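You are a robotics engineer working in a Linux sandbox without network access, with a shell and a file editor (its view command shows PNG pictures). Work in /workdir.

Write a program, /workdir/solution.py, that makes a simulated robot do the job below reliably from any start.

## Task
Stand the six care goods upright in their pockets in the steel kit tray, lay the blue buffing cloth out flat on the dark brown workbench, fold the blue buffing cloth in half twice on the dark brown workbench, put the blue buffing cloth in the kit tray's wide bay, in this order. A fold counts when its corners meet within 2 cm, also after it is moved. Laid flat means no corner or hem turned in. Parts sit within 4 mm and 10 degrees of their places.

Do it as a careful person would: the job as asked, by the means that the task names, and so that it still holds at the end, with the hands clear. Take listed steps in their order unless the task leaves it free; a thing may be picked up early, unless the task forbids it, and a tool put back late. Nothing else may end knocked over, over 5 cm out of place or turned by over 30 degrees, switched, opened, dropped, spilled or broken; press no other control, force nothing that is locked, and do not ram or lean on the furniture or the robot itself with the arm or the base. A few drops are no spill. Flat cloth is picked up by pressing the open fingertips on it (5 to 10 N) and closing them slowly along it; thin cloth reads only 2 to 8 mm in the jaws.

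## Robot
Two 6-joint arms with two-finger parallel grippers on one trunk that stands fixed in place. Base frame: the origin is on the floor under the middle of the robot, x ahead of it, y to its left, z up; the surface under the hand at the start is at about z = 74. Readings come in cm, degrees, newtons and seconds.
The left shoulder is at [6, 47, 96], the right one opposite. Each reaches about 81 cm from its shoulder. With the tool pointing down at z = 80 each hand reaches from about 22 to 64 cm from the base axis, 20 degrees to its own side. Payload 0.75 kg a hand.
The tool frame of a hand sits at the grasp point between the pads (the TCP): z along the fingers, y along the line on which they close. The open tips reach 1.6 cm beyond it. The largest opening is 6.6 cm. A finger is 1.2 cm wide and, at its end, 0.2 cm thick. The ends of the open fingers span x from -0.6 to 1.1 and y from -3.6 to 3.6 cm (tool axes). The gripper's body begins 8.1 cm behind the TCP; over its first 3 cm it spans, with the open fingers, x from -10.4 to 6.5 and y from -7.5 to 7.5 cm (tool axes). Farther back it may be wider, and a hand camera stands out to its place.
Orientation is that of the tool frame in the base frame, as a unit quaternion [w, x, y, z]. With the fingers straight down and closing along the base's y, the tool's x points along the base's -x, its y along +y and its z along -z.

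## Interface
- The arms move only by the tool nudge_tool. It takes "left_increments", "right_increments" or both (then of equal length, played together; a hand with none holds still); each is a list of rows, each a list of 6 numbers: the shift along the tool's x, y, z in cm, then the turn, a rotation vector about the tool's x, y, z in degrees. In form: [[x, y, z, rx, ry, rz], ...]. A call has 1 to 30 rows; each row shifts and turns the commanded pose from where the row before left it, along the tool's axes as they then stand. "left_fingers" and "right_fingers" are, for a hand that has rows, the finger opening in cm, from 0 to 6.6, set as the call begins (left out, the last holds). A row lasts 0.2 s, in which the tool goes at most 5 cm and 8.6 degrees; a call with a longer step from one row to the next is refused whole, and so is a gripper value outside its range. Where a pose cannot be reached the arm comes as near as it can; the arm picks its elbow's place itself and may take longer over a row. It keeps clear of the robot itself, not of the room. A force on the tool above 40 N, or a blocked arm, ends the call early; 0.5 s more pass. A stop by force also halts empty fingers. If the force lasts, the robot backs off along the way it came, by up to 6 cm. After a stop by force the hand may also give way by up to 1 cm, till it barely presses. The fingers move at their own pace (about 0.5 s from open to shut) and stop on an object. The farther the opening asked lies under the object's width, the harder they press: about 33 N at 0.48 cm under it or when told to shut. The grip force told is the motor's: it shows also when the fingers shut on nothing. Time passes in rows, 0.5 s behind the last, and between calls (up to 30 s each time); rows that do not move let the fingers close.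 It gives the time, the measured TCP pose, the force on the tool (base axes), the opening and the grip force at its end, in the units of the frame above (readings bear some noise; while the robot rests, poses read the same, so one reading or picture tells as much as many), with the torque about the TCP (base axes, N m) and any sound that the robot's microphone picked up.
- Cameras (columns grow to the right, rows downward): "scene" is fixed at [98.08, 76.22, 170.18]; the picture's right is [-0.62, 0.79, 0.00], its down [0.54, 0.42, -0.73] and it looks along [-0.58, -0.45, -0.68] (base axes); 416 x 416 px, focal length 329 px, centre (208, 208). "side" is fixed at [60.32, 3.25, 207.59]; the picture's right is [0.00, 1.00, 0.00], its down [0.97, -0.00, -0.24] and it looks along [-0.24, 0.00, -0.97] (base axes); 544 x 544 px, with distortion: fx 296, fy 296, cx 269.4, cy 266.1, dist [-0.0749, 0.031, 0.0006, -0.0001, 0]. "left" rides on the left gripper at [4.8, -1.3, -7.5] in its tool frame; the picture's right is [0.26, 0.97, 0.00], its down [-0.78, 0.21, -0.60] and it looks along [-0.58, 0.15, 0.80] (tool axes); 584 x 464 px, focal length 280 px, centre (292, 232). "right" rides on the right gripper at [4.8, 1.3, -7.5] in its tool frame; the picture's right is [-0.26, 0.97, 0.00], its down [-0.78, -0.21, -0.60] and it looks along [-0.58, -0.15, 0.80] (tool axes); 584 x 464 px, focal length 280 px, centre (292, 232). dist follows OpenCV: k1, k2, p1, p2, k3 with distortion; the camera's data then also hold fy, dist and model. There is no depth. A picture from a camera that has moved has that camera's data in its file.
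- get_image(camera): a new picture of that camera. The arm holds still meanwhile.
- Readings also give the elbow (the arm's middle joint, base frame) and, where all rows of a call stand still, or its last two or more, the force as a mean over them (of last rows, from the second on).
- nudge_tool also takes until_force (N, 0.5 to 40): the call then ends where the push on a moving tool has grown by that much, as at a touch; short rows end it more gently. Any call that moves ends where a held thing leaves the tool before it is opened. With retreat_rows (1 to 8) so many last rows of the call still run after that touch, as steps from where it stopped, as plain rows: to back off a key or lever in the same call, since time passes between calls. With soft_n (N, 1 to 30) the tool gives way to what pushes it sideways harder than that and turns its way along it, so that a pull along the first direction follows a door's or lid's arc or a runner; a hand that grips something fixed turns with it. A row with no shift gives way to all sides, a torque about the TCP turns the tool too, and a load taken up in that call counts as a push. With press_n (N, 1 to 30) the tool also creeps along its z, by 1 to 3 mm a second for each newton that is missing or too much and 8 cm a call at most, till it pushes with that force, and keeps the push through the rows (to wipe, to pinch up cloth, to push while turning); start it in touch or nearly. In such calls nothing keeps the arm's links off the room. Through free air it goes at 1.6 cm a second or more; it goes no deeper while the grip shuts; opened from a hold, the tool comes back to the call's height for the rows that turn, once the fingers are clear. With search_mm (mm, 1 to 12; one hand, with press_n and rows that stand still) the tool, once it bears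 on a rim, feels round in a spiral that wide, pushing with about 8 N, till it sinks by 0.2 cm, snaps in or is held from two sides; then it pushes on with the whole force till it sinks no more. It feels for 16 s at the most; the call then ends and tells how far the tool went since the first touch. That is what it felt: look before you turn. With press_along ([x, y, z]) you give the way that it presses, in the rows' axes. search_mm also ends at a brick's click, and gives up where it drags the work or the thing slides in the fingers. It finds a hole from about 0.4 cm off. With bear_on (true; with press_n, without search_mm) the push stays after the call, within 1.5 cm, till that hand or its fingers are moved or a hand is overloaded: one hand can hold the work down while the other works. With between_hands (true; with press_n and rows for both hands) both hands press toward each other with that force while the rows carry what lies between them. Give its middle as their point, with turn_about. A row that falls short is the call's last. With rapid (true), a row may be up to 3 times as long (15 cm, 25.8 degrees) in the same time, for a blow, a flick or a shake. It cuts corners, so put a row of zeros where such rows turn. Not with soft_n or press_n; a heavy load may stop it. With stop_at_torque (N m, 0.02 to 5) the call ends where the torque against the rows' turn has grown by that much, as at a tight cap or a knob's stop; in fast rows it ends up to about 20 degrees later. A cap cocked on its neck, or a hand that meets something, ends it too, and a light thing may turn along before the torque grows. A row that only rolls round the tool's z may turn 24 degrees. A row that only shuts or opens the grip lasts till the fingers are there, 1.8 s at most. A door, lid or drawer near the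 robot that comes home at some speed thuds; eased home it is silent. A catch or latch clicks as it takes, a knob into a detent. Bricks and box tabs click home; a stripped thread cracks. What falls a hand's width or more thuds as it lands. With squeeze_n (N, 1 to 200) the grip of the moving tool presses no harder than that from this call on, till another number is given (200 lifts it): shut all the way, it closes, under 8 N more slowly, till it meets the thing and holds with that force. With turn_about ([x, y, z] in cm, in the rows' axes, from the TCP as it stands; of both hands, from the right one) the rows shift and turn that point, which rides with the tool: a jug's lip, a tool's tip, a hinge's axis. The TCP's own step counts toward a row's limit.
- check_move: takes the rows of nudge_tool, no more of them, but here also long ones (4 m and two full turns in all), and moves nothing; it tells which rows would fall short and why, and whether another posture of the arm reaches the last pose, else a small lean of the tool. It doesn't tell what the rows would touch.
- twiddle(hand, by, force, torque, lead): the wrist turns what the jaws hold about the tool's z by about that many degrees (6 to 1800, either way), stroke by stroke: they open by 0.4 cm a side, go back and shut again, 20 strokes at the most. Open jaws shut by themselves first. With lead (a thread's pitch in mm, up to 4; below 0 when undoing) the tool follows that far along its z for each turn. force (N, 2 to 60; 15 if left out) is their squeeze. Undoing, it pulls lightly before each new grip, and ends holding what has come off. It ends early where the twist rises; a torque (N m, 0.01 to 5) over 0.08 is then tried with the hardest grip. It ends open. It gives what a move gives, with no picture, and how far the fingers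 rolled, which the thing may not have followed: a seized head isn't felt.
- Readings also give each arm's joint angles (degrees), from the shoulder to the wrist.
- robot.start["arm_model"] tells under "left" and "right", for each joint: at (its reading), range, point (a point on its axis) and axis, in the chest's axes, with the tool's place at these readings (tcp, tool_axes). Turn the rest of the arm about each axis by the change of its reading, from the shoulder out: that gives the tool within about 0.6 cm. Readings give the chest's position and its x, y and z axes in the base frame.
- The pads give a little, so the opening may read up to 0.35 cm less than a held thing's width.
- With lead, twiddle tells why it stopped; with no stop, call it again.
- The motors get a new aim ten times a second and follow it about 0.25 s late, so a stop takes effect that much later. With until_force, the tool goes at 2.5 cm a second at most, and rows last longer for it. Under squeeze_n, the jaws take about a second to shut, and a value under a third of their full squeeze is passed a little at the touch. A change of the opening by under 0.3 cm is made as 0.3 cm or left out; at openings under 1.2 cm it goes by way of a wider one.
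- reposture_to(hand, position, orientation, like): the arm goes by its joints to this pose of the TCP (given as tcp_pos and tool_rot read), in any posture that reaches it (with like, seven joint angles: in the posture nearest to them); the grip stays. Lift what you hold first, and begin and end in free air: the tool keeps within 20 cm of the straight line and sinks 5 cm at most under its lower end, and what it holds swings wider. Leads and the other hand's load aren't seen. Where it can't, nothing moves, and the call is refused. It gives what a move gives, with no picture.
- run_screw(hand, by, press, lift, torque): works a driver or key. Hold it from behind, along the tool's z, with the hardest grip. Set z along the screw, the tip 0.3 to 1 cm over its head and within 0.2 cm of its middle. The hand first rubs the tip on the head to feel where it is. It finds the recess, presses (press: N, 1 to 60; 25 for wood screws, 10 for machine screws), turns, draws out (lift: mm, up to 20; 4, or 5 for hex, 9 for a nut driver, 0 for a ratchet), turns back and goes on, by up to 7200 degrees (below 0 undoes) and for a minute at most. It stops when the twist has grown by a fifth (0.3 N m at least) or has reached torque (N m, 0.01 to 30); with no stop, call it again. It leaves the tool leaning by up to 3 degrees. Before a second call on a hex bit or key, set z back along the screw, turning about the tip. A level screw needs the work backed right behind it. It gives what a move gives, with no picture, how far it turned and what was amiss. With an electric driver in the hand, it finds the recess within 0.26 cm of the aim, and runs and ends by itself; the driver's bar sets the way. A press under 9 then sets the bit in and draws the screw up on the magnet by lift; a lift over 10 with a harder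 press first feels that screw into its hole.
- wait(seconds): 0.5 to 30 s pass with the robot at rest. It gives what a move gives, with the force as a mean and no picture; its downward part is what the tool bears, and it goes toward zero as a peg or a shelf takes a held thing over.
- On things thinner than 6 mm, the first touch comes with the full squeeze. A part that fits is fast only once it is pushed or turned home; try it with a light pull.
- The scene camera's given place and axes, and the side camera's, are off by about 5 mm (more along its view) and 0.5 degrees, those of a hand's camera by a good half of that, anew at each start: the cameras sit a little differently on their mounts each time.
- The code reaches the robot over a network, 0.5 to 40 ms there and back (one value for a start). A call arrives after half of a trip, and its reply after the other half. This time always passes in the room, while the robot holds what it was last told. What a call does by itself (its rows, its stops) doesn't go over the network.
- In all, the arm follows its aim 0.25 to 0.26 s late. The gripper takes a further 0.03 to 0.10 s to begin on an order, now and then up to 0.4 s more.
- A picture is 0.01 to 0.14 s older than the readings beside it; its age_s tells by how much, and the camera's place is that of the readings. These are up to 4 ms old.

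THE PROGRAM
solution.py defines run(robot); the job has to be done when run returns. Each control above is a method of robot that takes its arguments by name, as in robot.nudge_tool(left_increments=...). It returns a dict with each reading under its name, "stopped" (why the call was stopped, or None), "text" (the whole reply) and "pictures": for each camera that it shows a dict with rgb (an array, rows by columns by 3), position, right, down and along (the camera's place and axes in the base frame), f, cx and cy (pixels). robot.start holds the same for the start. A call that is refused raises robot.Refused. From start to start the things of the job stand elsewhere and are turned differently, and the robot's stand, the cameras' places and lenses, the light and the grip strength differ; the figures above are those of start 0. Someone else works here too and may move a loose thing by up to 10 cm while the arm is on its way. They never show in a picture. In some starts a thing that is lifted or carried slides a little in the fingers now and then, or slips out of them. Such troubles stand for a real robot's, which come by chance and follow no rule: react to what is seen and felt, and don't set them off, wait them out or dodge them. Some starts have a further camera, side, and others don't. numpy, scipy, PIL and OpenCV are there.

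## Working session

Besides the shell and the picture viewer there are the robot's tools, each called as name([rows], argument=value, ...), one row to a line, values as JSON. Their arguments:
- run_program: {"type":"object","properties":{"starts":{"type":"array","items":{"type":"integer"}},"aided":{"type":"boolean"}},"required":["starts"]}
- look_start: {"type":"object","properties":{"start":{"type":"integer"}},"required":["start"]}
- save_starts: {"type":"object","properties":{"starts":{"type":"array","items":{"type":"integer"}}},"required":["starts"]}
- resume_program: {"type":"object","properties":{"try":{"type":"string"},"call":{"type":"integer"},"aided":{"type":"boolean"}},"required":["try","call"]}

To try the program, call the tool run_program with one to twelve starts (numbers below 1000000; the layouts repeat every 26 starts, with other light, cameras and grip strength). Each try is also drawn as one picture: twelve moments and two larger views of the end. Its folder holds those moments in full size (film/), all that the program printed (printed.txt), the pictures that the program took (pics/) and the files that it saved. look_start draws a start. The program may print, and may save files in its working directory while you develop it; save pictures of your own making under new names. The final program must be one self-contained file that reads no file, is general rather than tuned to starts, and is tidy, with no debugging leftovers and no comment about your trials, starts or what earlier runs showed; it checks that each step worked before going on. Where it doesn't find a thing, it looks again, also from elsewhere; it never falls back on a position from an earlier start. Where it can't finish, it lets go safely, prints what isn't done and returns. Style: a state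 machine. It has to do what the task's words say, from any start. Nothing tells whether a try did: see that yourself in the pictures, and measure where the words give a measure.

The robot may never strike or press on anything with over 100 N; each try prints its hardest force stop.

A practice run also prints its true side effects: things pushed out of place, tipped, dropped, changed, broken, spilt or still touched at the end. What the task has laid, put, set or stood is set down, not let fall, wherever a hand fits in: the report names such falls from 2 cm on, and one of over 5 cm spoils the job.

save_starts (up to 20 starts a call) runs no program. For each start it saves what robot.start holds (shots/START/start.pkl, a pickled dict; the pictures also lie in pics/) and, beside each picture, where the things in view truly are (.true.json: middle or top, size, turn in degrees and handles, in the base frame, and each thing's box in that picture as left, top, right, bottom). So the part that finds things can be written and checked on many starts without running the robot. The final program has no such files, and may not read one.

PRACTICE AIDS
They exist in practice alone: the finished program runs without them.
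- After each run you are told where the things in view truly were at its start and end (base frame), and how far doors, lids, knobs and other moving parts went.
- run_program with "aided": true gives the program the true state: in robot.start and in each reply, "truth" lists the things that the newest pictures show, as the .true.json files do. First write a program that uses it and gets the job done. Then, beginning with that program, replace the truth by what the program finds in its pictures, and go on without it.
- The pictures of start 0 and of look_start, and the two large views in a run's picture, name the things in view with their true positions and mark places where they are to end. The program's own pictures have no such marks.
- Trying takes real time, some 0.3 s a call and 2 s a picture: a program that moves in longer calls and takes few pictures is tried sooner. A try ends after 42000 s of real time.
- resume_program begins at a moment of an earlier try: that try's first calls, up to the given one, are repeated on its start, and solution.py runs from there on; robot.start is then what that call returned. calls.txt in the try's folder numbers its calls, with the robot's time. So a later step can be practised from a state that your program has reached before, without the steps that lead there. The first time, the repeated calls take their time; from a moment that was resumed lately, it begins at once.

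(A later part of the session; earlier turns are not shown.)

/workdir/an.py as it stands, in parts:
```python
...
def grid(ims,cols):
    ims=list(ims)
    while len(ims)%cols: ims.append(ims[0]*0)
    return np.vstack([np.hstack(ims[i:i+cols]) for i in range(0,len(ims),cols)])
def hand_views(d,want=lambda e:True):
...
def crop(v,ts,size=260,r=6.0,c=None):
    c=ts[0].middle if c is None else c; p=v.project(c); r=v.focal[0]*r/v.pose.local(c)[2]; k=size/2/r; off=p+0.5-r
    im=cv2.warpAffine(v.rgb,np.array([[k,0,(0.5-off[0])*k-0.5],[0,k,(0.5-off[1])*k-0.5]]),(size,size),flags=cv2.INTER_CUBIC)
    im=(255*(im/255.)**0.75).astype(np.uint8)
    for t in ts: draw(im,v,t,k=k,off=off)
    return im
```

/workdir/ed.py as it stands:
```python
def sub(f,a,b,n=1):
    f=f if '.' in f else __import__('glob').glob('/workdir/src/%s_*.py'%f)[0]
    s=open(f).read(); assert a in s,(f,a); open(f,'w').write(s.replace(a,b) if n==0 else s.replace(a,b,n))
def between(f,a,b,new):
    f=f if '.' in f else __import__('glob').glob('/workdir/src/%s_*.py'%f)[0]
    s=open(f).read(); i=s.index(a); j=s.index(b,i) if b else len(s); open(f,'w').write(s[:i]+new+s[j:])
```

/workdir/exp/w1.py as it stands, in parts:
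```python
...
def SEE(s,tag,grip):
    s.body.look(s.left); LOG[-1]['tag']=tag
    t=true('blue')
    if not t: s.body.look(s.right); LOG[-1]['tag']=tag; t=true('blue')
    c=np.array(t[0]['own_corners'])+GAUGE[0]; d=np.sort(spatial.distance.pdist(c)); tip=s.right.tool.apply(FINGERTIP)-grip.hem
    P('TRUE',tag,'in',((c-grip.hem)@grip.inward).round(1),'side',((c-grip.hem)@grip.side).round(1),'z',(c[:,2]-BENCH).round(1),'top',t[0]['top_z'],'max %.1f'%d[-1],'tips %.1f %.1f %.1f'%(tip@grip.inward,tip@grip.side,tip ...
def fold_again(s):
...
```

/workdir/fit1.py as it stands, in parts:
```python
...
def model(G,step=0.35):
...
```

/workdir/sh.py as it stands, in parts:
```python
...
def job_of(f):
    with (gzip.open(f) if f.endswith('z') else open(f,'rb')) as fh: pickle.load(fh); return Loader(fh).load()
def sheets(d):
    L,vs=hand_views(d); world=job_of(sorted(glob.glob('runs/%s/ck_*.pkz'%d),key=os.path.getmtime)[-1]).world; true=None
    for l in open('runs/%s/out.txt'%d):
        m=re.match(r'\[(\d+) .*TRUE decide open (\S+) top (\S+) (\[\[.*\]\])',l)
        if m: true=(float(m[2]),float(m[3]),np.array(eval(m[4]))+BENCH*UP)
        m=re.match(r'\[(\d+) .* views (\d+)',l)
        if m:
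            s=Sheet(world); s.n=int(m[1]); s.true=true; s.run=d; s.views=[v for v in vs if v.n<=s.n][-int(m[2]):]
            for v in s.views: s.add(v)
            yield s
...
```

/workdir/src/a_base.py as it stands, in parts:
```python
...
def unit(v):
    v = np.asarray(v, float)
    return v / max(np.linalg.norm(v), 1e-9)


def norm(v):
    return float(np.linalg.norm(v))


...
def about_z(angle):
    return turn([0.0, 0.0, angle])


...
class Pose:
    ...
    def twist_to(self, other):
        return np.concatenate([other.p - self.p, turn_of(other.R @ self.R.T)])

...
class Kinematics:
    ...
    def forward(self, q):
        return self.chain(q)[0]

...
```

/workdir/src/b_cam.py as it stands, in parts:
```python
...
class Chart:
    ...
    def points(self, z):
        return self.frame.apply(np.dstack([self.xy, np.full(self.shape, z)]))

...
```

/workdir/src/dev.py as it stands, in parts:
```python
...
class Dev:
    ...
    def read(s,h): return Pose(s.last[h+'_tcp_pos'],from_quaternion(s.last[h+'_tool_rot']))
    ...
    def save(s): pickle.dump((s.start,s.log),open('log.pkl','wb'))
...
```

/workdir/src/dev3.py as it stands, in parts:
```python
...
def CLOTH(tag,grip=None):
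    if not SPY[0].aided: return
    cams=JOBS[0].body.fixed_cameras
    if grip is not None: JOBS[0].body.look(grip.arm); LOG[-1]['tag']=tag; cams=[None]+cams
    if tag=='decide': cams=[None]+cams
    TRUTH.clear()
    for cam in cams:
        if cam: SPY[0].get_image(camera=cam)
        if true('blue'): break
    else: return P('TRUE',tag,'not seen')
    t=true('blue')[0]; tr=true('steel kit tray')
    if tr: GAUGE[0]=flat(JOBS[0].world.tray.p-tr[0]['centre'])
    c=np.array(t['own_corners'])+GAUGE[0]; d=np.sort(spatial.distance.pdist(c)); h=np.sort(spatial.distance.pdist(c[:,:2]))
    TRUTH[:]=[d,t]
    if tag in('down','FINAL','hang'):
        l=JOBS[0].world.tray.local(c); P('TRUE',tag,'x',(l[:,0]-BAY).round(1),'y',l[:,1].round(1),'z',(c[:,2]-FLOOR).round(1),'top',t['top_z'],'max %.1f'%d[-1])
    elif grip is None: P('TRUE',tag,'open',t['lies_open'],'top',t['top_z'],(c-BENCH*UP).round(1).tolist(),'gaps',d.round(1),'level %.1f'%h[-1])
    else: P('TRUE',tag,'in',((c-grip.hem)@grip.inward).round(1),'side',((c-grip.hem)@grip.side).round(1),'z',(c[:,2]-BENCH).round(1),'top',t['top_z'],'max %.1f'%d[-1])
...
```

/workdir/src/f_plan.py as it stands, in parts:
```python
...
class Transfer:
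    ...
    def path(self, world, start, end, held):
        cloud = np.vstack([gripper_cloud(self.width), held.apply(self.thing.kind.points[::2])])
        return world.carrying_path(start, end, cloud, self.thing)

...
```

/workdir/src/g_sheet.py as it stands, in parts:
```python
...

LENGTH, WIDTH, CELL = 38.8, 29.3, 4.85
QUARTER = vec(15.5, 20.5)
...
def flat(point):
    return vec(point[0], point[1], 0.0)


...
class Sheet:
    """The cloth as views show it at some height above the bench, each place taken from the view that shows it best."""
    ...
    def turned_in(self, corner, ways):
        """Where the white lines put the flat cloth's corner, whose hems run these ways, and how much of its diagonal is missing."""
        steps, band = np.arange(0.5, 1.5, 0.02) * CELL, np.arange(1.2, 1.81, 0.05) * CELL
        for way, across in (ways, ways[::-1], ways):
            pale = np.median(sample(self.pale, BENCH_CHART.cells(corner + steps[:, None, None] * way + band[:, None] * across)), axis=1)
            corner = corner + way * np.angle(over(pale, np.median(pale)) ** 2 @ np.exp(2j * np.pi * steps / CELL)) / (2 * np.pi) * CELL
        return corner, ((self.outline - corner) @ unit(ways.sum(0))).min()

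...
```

View /workdir/v/a.jpg

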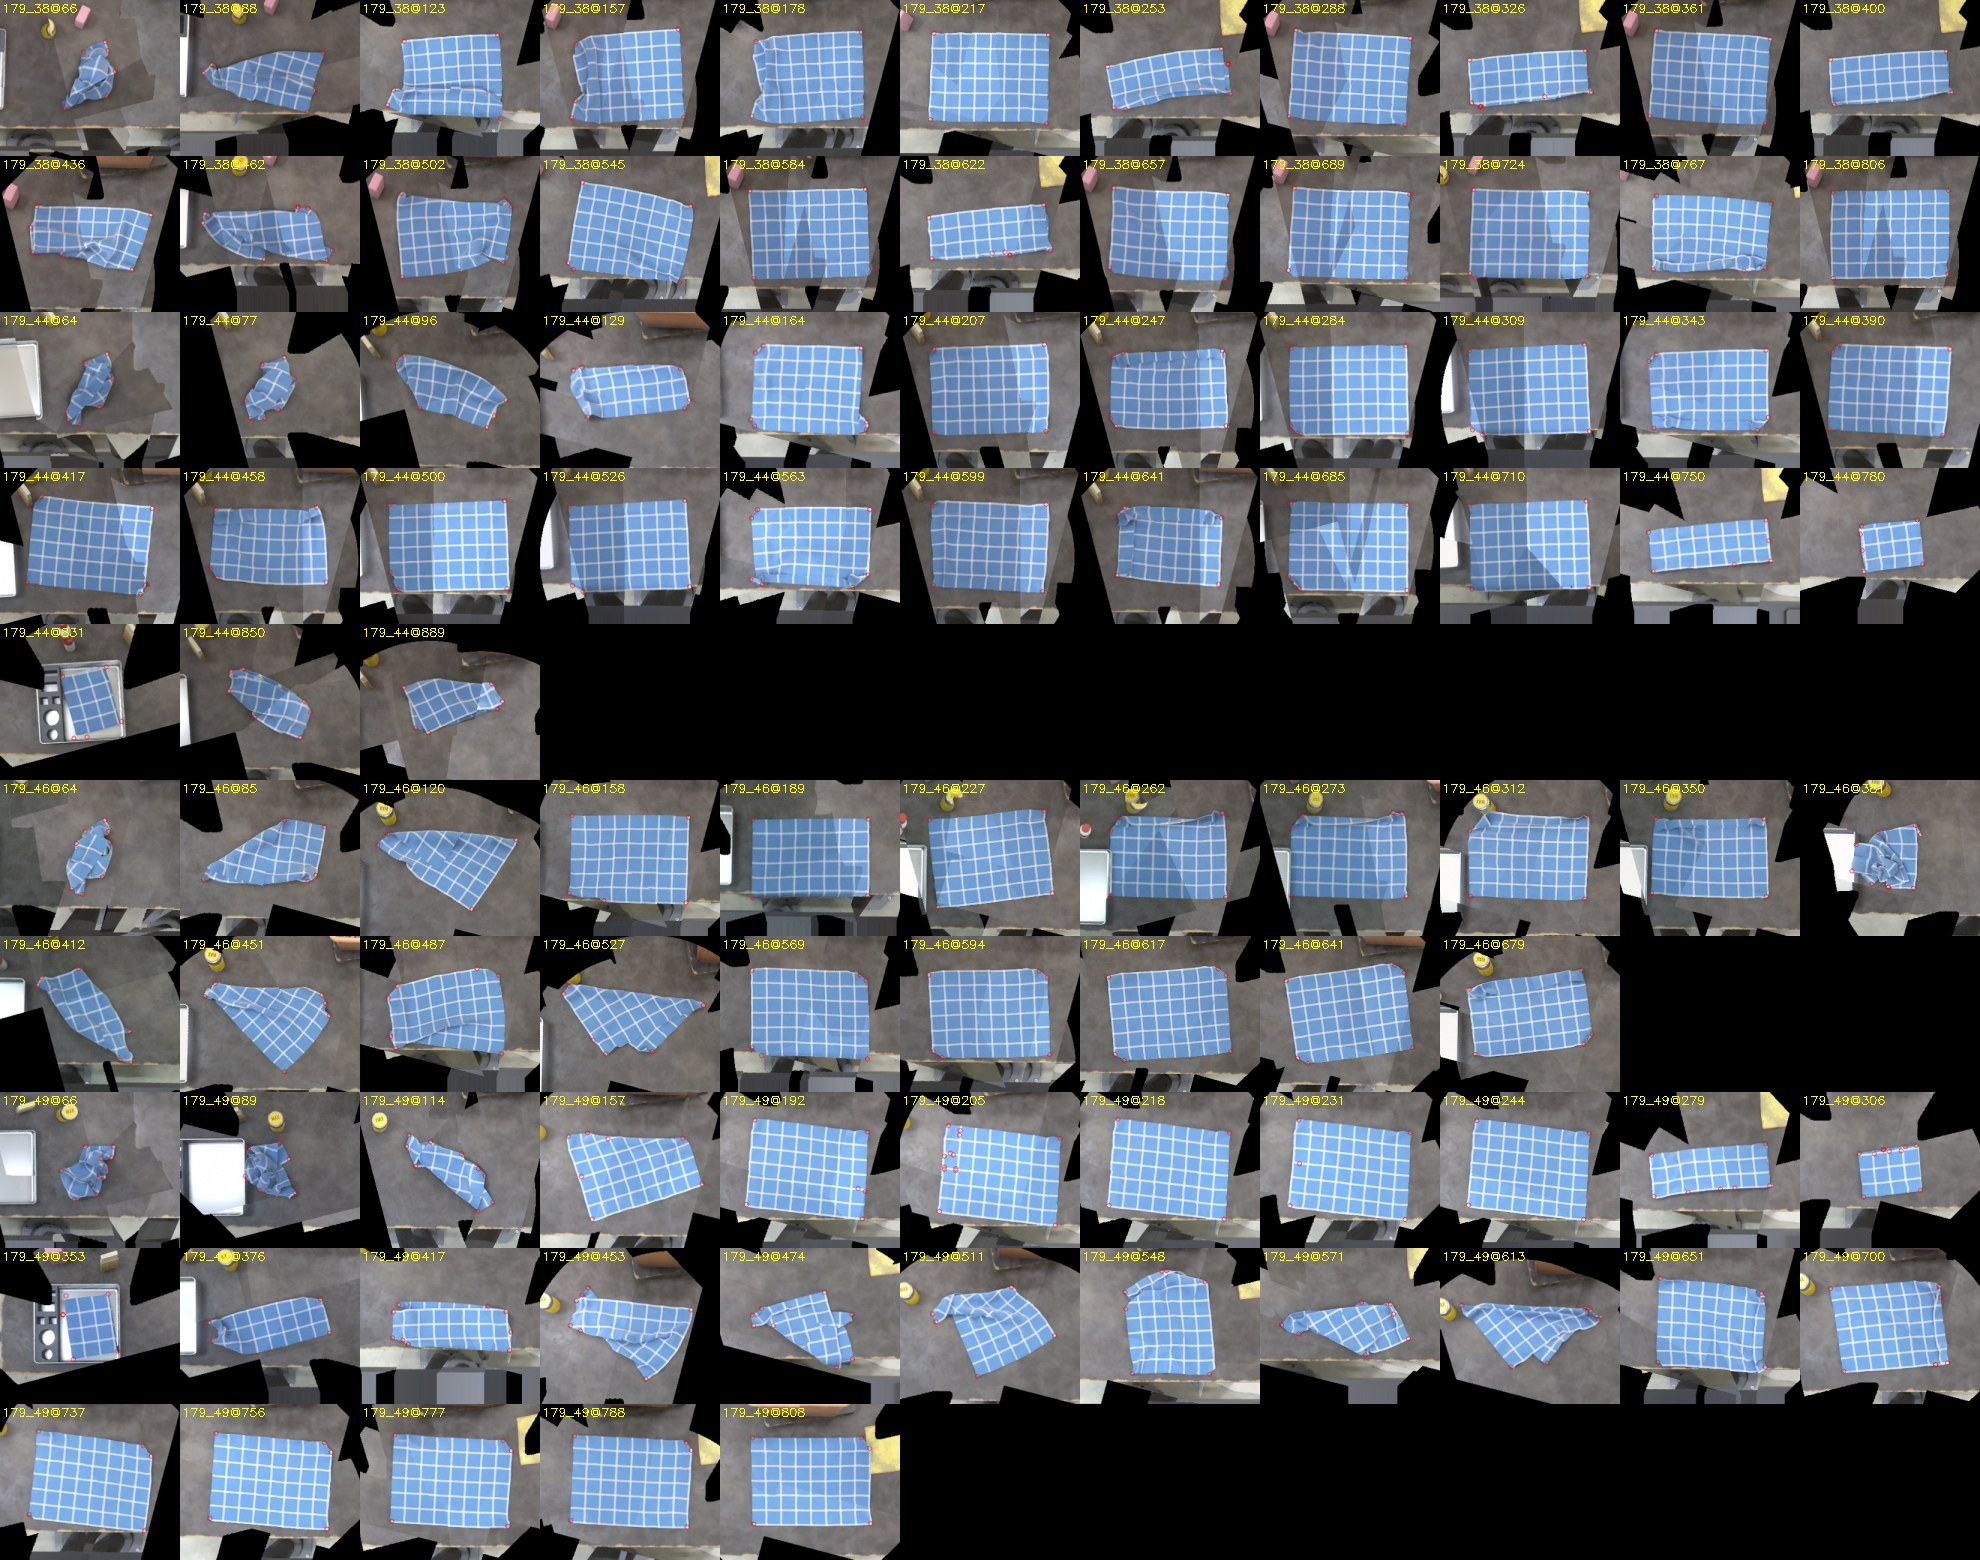

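```bash
cd /workdir && grep -a "  line \|FOLD1\|TRUE decide open 0.\(5[0-4]\|4[89]\)" runs/17[0459]_start*/out.txt | awk -F: '{print $1, $2}' | sed 's/runs.//; s/.out.txt//; s/\[\[.*\]\] gaps//; s/\[(array.*lay//' | awk '/FOLD1/{printf "\n%s %s way %s:", $1,$2,$(NF-2); n=0; next} /line/{printf " %s", $NF; n++; next} n==2{printf "  top %s gaps %s %s %s", $9,$10,$11,$12; n=0}'; echo; grep -a -B3 -A2 REFUSED runs/179_start49/out.txt | head -12 | cut -c1-200; sed -n 196,199p runs/179_start49/calls.txt | cut -c1-400
```

```text
170_start19 [229 way -1: 0.11 0.24  top 76.5 gaps [ 1.9 2.5
170_start19 [300 way -1: -0.18 0.22  top 76.5 gaps [ 1.6 2.7
170_start19 [410 way -1: 0.44 -0.20
170_start21 [194 way -1: 0.22 0.31  top 76.0 gaps [ 0.3 5.5
170_start21 [264 way -1: 0.06 0.10  top 76.5 gaps [ 0.9 3.4
170_start21 [331 way -1: -0.09 0.10  top 76.5 gaps [ 0.6 3.
170_start21 [528 way -1: -0.06 0.59  top 76.1 gaps [ 0.7 2.1
170_start8 [498 way -1: 0.24 -0.31  top 75.9 gaps [ 0.2 0.4 0.09 0.23  top 76.5 gaps [ 8.6 19.6
175_start34 [200 way -1: 0.30 0.05  top 75.6 gaps [ 1.6 4.6
175_start45 [304 way -1: 0.22 -0.18  top 75.6 gaps [ 1. 2.3
175_start45 [402 way -1: 0.37 -0.07
175_start45 [469 way -1: 0.12 0.07  top 75.9 gaps [13.6 22.6 23.6
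179_start38 [227 way -1: -0.22 0.27  top 76.9 gaps [ 3.6 4.9
179_start38 [298 way -1: -0.33 0.15  top 76.7 gaps [ 3.5 5.2
179_start38 [371 way -1: -0.34 0.04  top 76.9 gaps [ 3.3 3.6
179_start38 [594 way -1: -0.35 0.13  top 76.1 gaps [ 3.6 4.5
179_start38 [677 way -1:
179_start38 [709 way -1:
179_start44 [720 way -1: -0.30 -0.02  top 75.8 gaps [ 0.9 1.5
179_start49 [254 way -1: 0.16 0.06  top 76.0 gaps [ 2.9 6.1
[194 401s]   corner right 1 missing 0.77
[196 407s]   offset [0.09 0.02] misfit 0.7 cloth 35
[196 407s]   corner right -1 missing 0.32
[196 407s] REFUSED nudge_tool row 1 steps farther than a row can; nothing moved
[198 408s] TROUBLE groom row 1 steps farther than a row can; nothing moved
[205 415s] TRUE decide open 0.99 top 74.9 [[27.1, 8.6, 0.1], [55.9, 5.5, 0.1], [51.9, -32.7, 0.2], [22.7, -30.8, 0.4]] gaps [29.  29.3 38.4 39.6 48.2 49.2] level 49.2
--
[207 419s]   corner right 1 missing 0.78
[209 425s]   offset [0.17 0.03] misfit 0.4 cloth 29
[209 425s]   corner right -1 missing 0.24
[209 425s] REFUSED nudge_tool row 1 steps farther than a row can; nothing moved
[211 426s] TROUBLE groom row 1 steps farther than a row can; nothing moved
196 406.8 s get_image
197 407.8 s reposture_to
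198 408.7 s nudge_tool
199 410.5 s nudge_tool
```

```bash
cd /workdir && cat src/c_arm.py
```

```text
# ---------------------------------------------------------------- arms

class Trouble(Exception):
    """A step did not go as planned; the job looks again and decides anew."""


class Slip(Trouble):
    """A call ended early: what was held left the hand, or the hand met something."""


def box_points(xs, ys, zs):
    return np.array([(x, y, z) for x in xs for y in ys for z in zs], float)


def finger_points(side, opening):
    """Corners of one finger in the tool frame."""
    sections = ((TIP, -0.25, 0.95, 0.0, 0.2), (-3.1, -1.85, 1.9, 0.3, 2.2), (-5.9, -2.8, 2.7, 0.3, 2.4))
    return np.vstack([box_points((x0, x1), (side * (opening / 2 + y0), side * (opening / 2 + y1)), (z,))
                      for z, x0, x1, y0, y1 in sections])


GRIPPER = np.vstack([finger_points(-1, OPEN), finger_points(1, OPEN),
                     box_points((-10.4, 6.5), (-7.5, 7.5), (-8.1, -11.1))])


def finger_edges(opening):
    """Points on the fingertips' outline as the hand's camera sees it: points, tangents, outward directions."""
    rows = []
    for side in (-1, 1):
        y = opening / 2 + 0.013
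        for start, along, length, outward in (
                (vec(0.855, side * y, TIP), vec(-1, 0, 0), 1.015, vec(0, -side, 0)),
                (vec(-0.16, side * y, TIP), vec(-0.341, side * 0.089, -1), 4.5, vec(0, -side, 0)),
                (vec(0.855, side * (y + 0.153), TIP), vec(0.202, side * 0.427, -1), 3.5, vec(1, 0, 0))):
            rows += [(start + along * length * share, unit(along), outward) for share in np.linspace(0.15, 0.85, 14)]
    return [np.array(column) for column in zip(*rows)]


class Arm:
    """One arm: where it is read, where it truly is, and what to command to bring it somewhere.

    `errors` are the calibrated faults of the chain from the base to the camera: six joint offsets,
    the last link's shift and turn, and the base's shift and tilt."""

    ERROR_SPREAD = vec(1.2, 0.8, 0.5, 3, 3, 3, 0.3, 0.3, 0.4, 0.35, 0.35, 0.35, 0.9, 0.9, 0.4, 0.7, 0.7)
    JOINT_MARGIN = vec(5, 0.7, 5, 5, 5, 5)
    JOINT_PLAY = vec(0.08, 0.08, 0.08, 0.2, 0.25, 0.3)

    def __init__(self, side, start):
        self.side = side
        self.sign = 1 if side == "left" else -1
        chest = Pose(start["chest position"], Rotation.from_matrix(np.array(start["chest axes"]).T).as_matrix())
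        self.model = Kinematics(start["arm_model"][side], chest)
        self.shoulder = self.model.shoulder
        self.note(start)
        self.given_mount = self.read.inverse() @ View(start["pictures"][side]).pose
        self.mount = self.given_mount
        self.errors = np.zeros(len(self.ERROR_SPREAD))
        self.command, self.aim, self.goal = self.read, self.q.copy(), self.q.copy()
        self.drift = np.zeros(6)
        self.give = np.column_stack([(0, 0.16, 0.19, 0.5, 0.5, 0), (0.24, 0.55, 0.45, 0.17, 0.15, 0.23)])
        self.give_doubt = [np.diag(vec(sag, 0.15) ** 2) for sag in (0.01, 0.04, 0.04, 0.3, 0.3, 0.01)]

    def note(self, reply):
        self.read = Pose(reply[self.side + "_tcp_pos"], from_quaternion(reply[self.side + "_tool_rot"]))
        joints = np.array(reply[self.side + "_joint angles"])[self.model.used]
        finer = self.model.inverse(self.read, joints)
        self.q = finer if finer is not None and np.abs(finer - joints).max() < 0.5 else joints
        self.force = np.array(reply[self.side + "_wrist_force"], float)
        self.opening = reply[self.side + "_opening"]
        self.grip = reply[self.side + "_gripper_force"]

    # true poses

    def base_fault(self, errors):
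        tilt = turn([errors[15], errors[16], 0.0])
        return Pose(errors[12:15] + self.shoulder - tilt @ self.shoulder, tilt)

    def camera_at(self, q, errors=None):
        """The camera's true pose at joint readings q, and its twist for a unit of each error."""
        errors = self.errors if errors is None else errors
        tool, points, axes = self.model.chain(q + errors[:6])
        camera = tool @ self.given_mount.moved(errors[6:12])
        spin = lambda axes, about: np.vstack([np.radians(np.cross(axes, camera.p - about)).T, axes.T])
        slide = lambda axes: np.vstack([axes.T, np.zeros((3, 3))])
        slope = np.hstack([spin(axes, points), slide(tool.R.T), spin(tool.R.T, camera.p),
                           slide(np.eye(3)), spin(np.eye(3)[:2], self.shoulder)])
        return self.base_fault(errors) @ camera, slope

    def last_link(self):
        return self.given_mount.moved(self.errors[6:12]) @ self.mount.inverse()

    def tool_at(self, q):
        return self.base_fault(self.errors) @ self.model.forward(q + self.errors[:6]) @ self.last_link()

    @property
    def tool(self):
        return self.tool_at(self.q)

    def joints_for(self, pose, seed=None):
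        """Joint readings at which the tool truly stands at `pose`, or None if that is out of easy reach."""
        plain = self.base_fault(self.errors).inverse() @ pose @ self.last_link().inverse()
        q = self.model.solve(plain, (self.goal if seed is None else seed) + self.errors[:6])
        if q is None:
            return None
        q = q - self.errors[:6]
        low, high = self.model.limits.T + np.outer((1, -1), self.JOINT_MARGIN)
        easy = (q > low).all() and (q < high).all() and q[2] > 18 and q[4] > 8 and abs(q[3]) < 110 + 1.5 * np.clip(q[4] - 15, 0, 17)
        return q if easy else None

    def viewpoints(self, point, distances, clear=85.0):
        """Joints at which the camera looks at a point from behind the fingers, the nearest and steepest first."""
        outward = heading(point - self.shoulder)
        for distance, yaw, lean in itertools.product(distances, (0, -50, 50, -100, 100), (0, 12, 24, -15)):
            R = pointing_down(outward + yaw, lean)
            tool = Pose(point - R @ self.mount.apply(distance * unit((0, -0.28, 1))), R)
            q = self.joints_for(tool, np.zeros(6))
            if q is not None and tool.apply(GRIPPER)[:, 2].min() > clear and tool.p[0] > 22:
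                yield q

    # sag and friction

    def loads(self, q):
        """Rough gravity torque on each joint."""
        tool, points, axes = self.model.chain(q)
        masses = ((0.8, (points[1] + points[2]) / 2, 1), (0.6, (points[2] + points[4]) / 2, 2),
                  (0.9, points[4] + (tool.p - points[4]) * 0.42 - tool.R[:, 0], 5))
        torque = np.zeros(6)
        for mass, centre, last in masses:
            lever = np.cross(centre - points[:last + 1], UP)
            torque[:last + 1] -= 0.0981 * mass * (lever * axes[:last + 1]).sum(1)
        return torque

    def aim_for(self, q, drift):
        """Joint command that brings the joints to q, when they last moved the way of `drift` (-1 to 1)."""
        return q - self.give[:, 0] * self.loads(q) + self.give[:, 1] * drift

    def learn_give(self, moved):
        """Refine sag and friction from where the joints came to rest in free air."""
        loads = self.loads(self.q)
        for i in np.flatnonzero(moved & (np.abs(self.drift) > 0.95)):
            feature = vec(loads[i], -self.drift[i])
            doubt = self.give_doubt[i]
            gain = doubt @ feature / (feature @ doubt @ feature + 0.25 ** 2)
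            self.give[i] += gain * np.clip(self.q[i] - self.aim[i] - self.give[i] @ feature, -0.8, 0.8)
            self.give_doubt[i] = doubt - np.outer(gain, feature @ doubt)

    def row_to(self, aim):
        """The row that takes the command to the joint aim."""
        pose = self.model.forward(aim)
        step = self.command.inverse() @ pose
        self.command, self.aim = pose, aim
        return [float(v) for v in (*step.p, *turn_of(step.R))]

    def rows_along(self, joints):
        rows = []
        for q in joints:
            self.drift = np.clip(self.drift + (q - self.goal) / 0.15, -1, 1)
            self.goal = q
            rows.append(self.row_to(self.aim_for(q, self.drift)))
        return rows

    def line(self, poses, step, count=None, seed=None):
        """Joints along straight lines from the present goal through the poses, or None."""
        q = self.goal if seed is None else seed
        here, joints = self.tool_at(q), []
        for pose in poses:
            pieces = count or self.pieces(here, pose, step)
            for share in np.arange(1, pieces + 1) / pieces:
                q, before = self.joints_for(here.toward(pose, share), q), q
                if q is None or np.abs(q - before).max() > 40:
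                    return None
                joints.append(q)
            here = pose
        return joints

    @staticmethod
    def pieces(here, there, step):
        twist = here.twist_to(there)
        return max(1, int(np.ceil(max(norm(twist[:3]) / step, norm(twist[3:]) / min(7.0, 3.5 * step)))))

    def sweep(self, q, seed=None):
        """Joints along a straight line in joint space, in steps that a row allows."""
        start = self.goal if seed is None else seed
        probes = [self.model.forward(start + (q - start) * share) for share in np.linspace(0, 1, 7)]
        count = 6 * max(norm(a.twist_to(b)[:3]) / 3.8 for a, b in zip(probes, probes[1:]))
        count = int(np.ceil(max(count, 6 * max(norm(a.twist_to(b)[3:]) / 7 for a, b in zip(probes, probes[1:])), 1)))
        return [start + (q - start) * share for share in np.arange(1, count + 1) / count]


class Body:
    """The robot: moves of one or both arms, grips and pictures."""

    def __init__(self, robot):
        self.robot = robot
        self.left, self.right = Arm("left", robot.start), Arm("right", robot.start)
        self.arms = (self.left, self.right)
        self.fixed_cameras = [name for name in ("side", "scene") if name in robot.start["pictures"]]
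        self.bench_tints = {}

    def other(self, arm):
        return self.right if arm is self.left else self.left

    def note(self, reply):
        for arm in self.arms:
            arm.note(reply)

    def synchronise(self, arm, lift=0.0):
        """Make the command a known pose again, close to where the arm stands."""
        for rise in (lift, lift + 1.5, lift + 4.0):
            q = arm.model.inverse(arm.read.shifted(rise * UP), arm.q)
            if q is None:
                continue
            aim = arm.aim_for(q, np.zeros(6))
            pose = arm.model.forward(aim)
            like = np.insert(aim, 2, 0.0).tolist()
            try:
                self.note(self.robot.reposture_to(hand=arm.side, position=pose.p.tolist(),
                                                  orientation=to_quaternion(pose.R), like=like))
            except self.robot.Refused:
                continue
            arm.command, arm.aim, arm.goal, arm.drift = pose, aim, q, np.zeros(6)
            return
        arm.goal, arm.drift = arm.q.copy(), np.zeros(6)
        arm.aim = arm.aim_for(arm.q, arm.drift)
        arm.command = arm.model.forward(arm.aim)

    def send(self, rows, fingers=None, **options):
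        """Play rows, given for each arm, together; raises Slip if a call ends early."""
        length = max(len(own) for own in rows.values())
        for first in range(0, length, 30):
            call = dict(options)
            for arm, own in rows.items():
                call[arm.side + "_increments"] = (own + [[0.0] * 6] * (length - len(own)))[first:first + 30]
                if fingers is not None:
                    call[arm.side + "_fingers"] = float(fingers)
            try:
                reply = self.robot.nudge_tool(**call)
                self.note(reply)
                stopped = reply["stopped"] or next((key for key in reply if "out of reach" in key), None)
            except self.robot.Refused as refusal:
                stopped = str(refusal)
            if stopped:
                for arm in rows:
                    self.synchronise(arm, 0.5)
                raise Slip(stopped)

    def follow(self, joints, fingers=None, free=True, **options):
        """Take each arm along its list of joint readings."""
        if any(path is None for path in joints.values()):
            raise Trouble("the hand cannot go there")
        before = {arm: arm.q for arm in joints}
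        self.send({arm: arm.rows_along(path) for arm, path in joints.items()}, fingers, **options)
        if free:
            for arm in joints:
                arm.learn_give(np.abs(arm.q - before[arm]) > 1.5)

    def move(self, arm, poses, step=3.0, fingers=None, free=True):
        """Take the tool along straight lines through the poses."""
        self.follow({arm: arm.line(poses, step)}, fingers, free)

    def move_both(self, poses, step=3.0, fingers=None, free=True):
        """Take several tools along straight lines through their poses, in step with each other."""
        joints = {arm: [arm.goal] for arm in poses}
        for stage in zip(*poses.values()):
            count = max(arm.pieces(arm.tool_at(joints[arm][-1]), pose, step) for arm, pose in zip(poses, stage))
            for arm, pose in zip(poses, stage):
                part = arm.line([pose], step, count, joints[arm][-1])
                if part is None:
                    raise Trouble("the %s hand cannot go there" % arm.side)
                joints[arm] += part
        self.follow({arm: path[1:] for arm, path in joints.items()}, fingers, free)

    def travel(self, arm, q, clear=87.0, fingers=None):
        """Swing the arm by its joints to q, raising it on the way so that the gripper stays above `clear`."""
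        if q is None:
            raise Trouble("the %s hand cannot go there" % arm.side)
        lowest = lambda joints: arm.tool_at(joints).apply(GRIPPER)[:, 2].min()
        clear = min(clear, lowest(arm.goal) - 0.3, lowest(q) - 0.3)
        for raised in (0, 6, 12, 18, 26, 36):
            middle = (arm.goal + q) / 2 - vec(0, raised, 0, 0, 0, 0)
            path = arm.sweep(middle) + arm.sweep(q, middle) if raised else arm.sweep(q)
            if min(lowest(joints) for joints in path) >= clear:
                break
        self.follow({arm: path}, fingers)

    def park(self, arm):
        """Take the hand up and out to its own side."""
        pose = Pose(vec(24, 66 * arm.sign, 106), pointing_down(45 * arm.sign))
        if norm(arm.tool.p - pose.p) > 5:
            self.rise(arm)
            self.travel(arm, arm.joints_for(pose, np.zeros(6)))

    def rise(self, arm, clear=85.0):
        """Lift the hand straight up until the whole gripper is above `clear`."""
        tool = arm.tool_at(arm.goal)
        lacking = clear - tool.apply(GRIPPER)[:, 2].min()
        if lacking > 0.5:
            joints = arm.line([tool.shifted(lacking * UP)], 2.5) or arm.sweep(arm.goal - vec(0, lacking * 1.2, 0, 0, 0, 0))
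            self.follow({arm: joints}, free=False)

    def settle(self, arms, tolerance, tries=4):
        """Work against friction until each tool is within `tolerance` of its goal."""
        for _ in range(tries):
            rows = {}
            for arm in arms:
                miss = arm.goal - arm.q
                if norm(arm.tool.apply([0, 0, 3]) - arm.tool_at(arm.goal).apply([0, 0, 3])) > tolerance:
                    turned = (np.abs(miss) > 0.12) & (miss * arm.drift < 0)
                    wanted = np.where(turned, np.sign(miss), arm.drift)
                    aim = arm.aim + np.clip(miss, -3, 3) * 0.9 + 0.6 * arm.give[:, 1] * (wanted - arm.drift)
                    arm.drift = wanted
                    rows[arm] = [arm.row_to(aim)]
            if not rows:
                return
            self.send(rows)

    def fingers(self, arms, opening, **options):
        """Open or shut the fingers, with the joints eased first so that the jolt does not move them on."""
        for arm in arms:
            arm.drift = np.zeros(6)
        self.send({arm: [arm.row_to(arm.aim_for(arm.goal, arm.drift))] for arm in arms})
        self.set_fingers(arms, opening, **options)

    def set_fingers(self, arms, opening, **options):
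        self.send({arm: [[0.0] * 6] for arm in arms}, opening, **options)

    def wait(self, seconds):
        self.note(self.robot.wait(seconds=seconds))

    def picture(self, camera):
        view = View(self.robot.get_image(camera=camera)["pictures"][camera])
        tints = self.bench_tints.setdefault(camera, [])
        if len(tints) < 12:
            tints += [tint for tint in [view.measure_bench()] if tint is not None]
        if tints:
            view.bench_tint = np.median(tints, axis=0)
        return view

    def look(self, arm):
        """A picture from a hand's camera at its calibrated pose, with the fingers masked."""
        view = self.picture(arm.side)
        view.q = arm.q.copy()
        view.pose = arm.camera_at(arm.q)[0]
        tool = arm.tool
        for side in (-1, 1):
            view.hide(tool.apply(finger_points(side, arm.opening)), 18 if arm.mount is arm.given_mount else 6)
        return view


def fit_mount(arm, views):
    """The camera's true place on the gripper, from the open fingers' outline in several pictures."""
    view = copy.copy(views[0])
    brightest = np.percentile([v.shade for v in views], 80, axis=0).astype(np.float32)
    points, tangents, outward = finger_edges(OPEN)
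    fault = np.zeros(6)
    for reach in (24, 14, 8, 4, 3):
        view.pose = arm.given_mount.moved(fault)
        pixels, normals = view.normals(points, tangents, outward)
        steps, values = profiles(brightest, pixels, normals, reach + 1)
        offsets, found = peaks(steps[1:-1], values[:, 2:] - values[:, :-2], 0.05, 0.4, np.diff(np.exp(values))[:, 1:])
        edges = pixels + offsets[:, None] * normals

        def misses(x):
            seen = view.pixels(arm.given_mount.moved(x).local(points))
            return ((seen - edges) * normals).sum(1)[found] / (reach / 4)

        fault = robust_fit(misses, fault, spread(0.3, 0.3, 0.4, 0.3, 0.3, 0.3))[0]
    return arm.given_mount.moved(fault)
```

```bash
cd /workdir && cp -r src bak/src_179 && python3 - <<'E'
from ed import *
sub('c','''        """The row that takes the command to the joint aim."""
        pose = self.model.forward(aim)''','''        """The row that takes the command to the joint aim, or as far toward it as a row can go."""
        twist = self.command.twist_to(self.model.forward(aim))
        aim = self.aim + (aim - self.aim) / max(1, norm(twist[:3]) / 4.8, norm(twist[3:]) / 8.2)
        pose = self.model.forward(aim)''')
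sub('g','''        return corner, ((self.outline - corner) @ unit(ways.sum(0))).min()''','''        points = (self.outline - corner) @ ways.T
        hems = [points[np.abs(points[:, 1 - i] - 1.5 * CELL) < 1.5, i].min(initial=LINE / 2) for i in (0, 1)]
        return corner, (points - np.maximum(hems, -LINE / 2)).sum(1).min() / np.sqrt(2)''')
sub('g','LENGTH, WIDTH, CELL = 38.8, 29.3, 4.85','LENGTH, WIDTH, CELL, LINE = 38.8, 29.3, 4.85, 0.8')
E
cat > t.py <<'E'
exec(open('sh.py').read())
ims=[]
for d in sorted(glob.glob('runs/179_*')):
    d=d[5:]; L,vs=hand_views(d,lambda e:e.get('tag')=='set'); world=job_of(sorted(glob.glob('runs/%s/ck_*.pkz'%d),key=os.path.getmtime)[-1]).world
    for v in vs:
        if float(v.e['note'])<-2: continue
        t=[t for t in v.e['truth'] if 'blue' in t['name']]
        if not t: continue
        c=np.array(t[0]['own_corners']); k=np.linalg.norm(c-v.e['at'],axis=1).argmin()
        a,b=unit(flat(c[(k+1)%4]-c[k]+c[(k+2)%4]-c[k-1])),unit(flat(c[k-1]-c[k]+c[(k+2)%4]-c[(k+1)%4])); m=unit(a+b); ways=np.array([about_z(45)@m,about_z(-45)@m])
        s=Sheet(world,[v],0.15); corner,miss=s.turned_in(v.e['at']-3*m,ways)
        pts=(s.outline-corner)@ways.T; hems=[pts[np.abs(pts[:, 1 - i] - 1.5 * CELL) < 1.5, i].min(initial=9) for i in (0, 1)]
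        im=crop(v,[],150,4.5,corner+2*m); cv2.putText(im,'%s@%d c%d'%(d[9:],v.n,k),(2,12),0,0.42,(255,255,0)); cv2.putText(im,'%.2f z%.1f'%(miss,c[k,2]-74),(2,130),0,0.45,(255,255,0)); cv2.putText(im,'%.1f %.1f'%tuple(hems),(2,145),0,0.42,(255,255,0)); ims.append((miss,im))
ims.sort(key=lambda a:a[0]); print(len(ims)); save('a.jpg',grid([i for _,i in ims],13))
E
python3 t.py
```

```text
95
```

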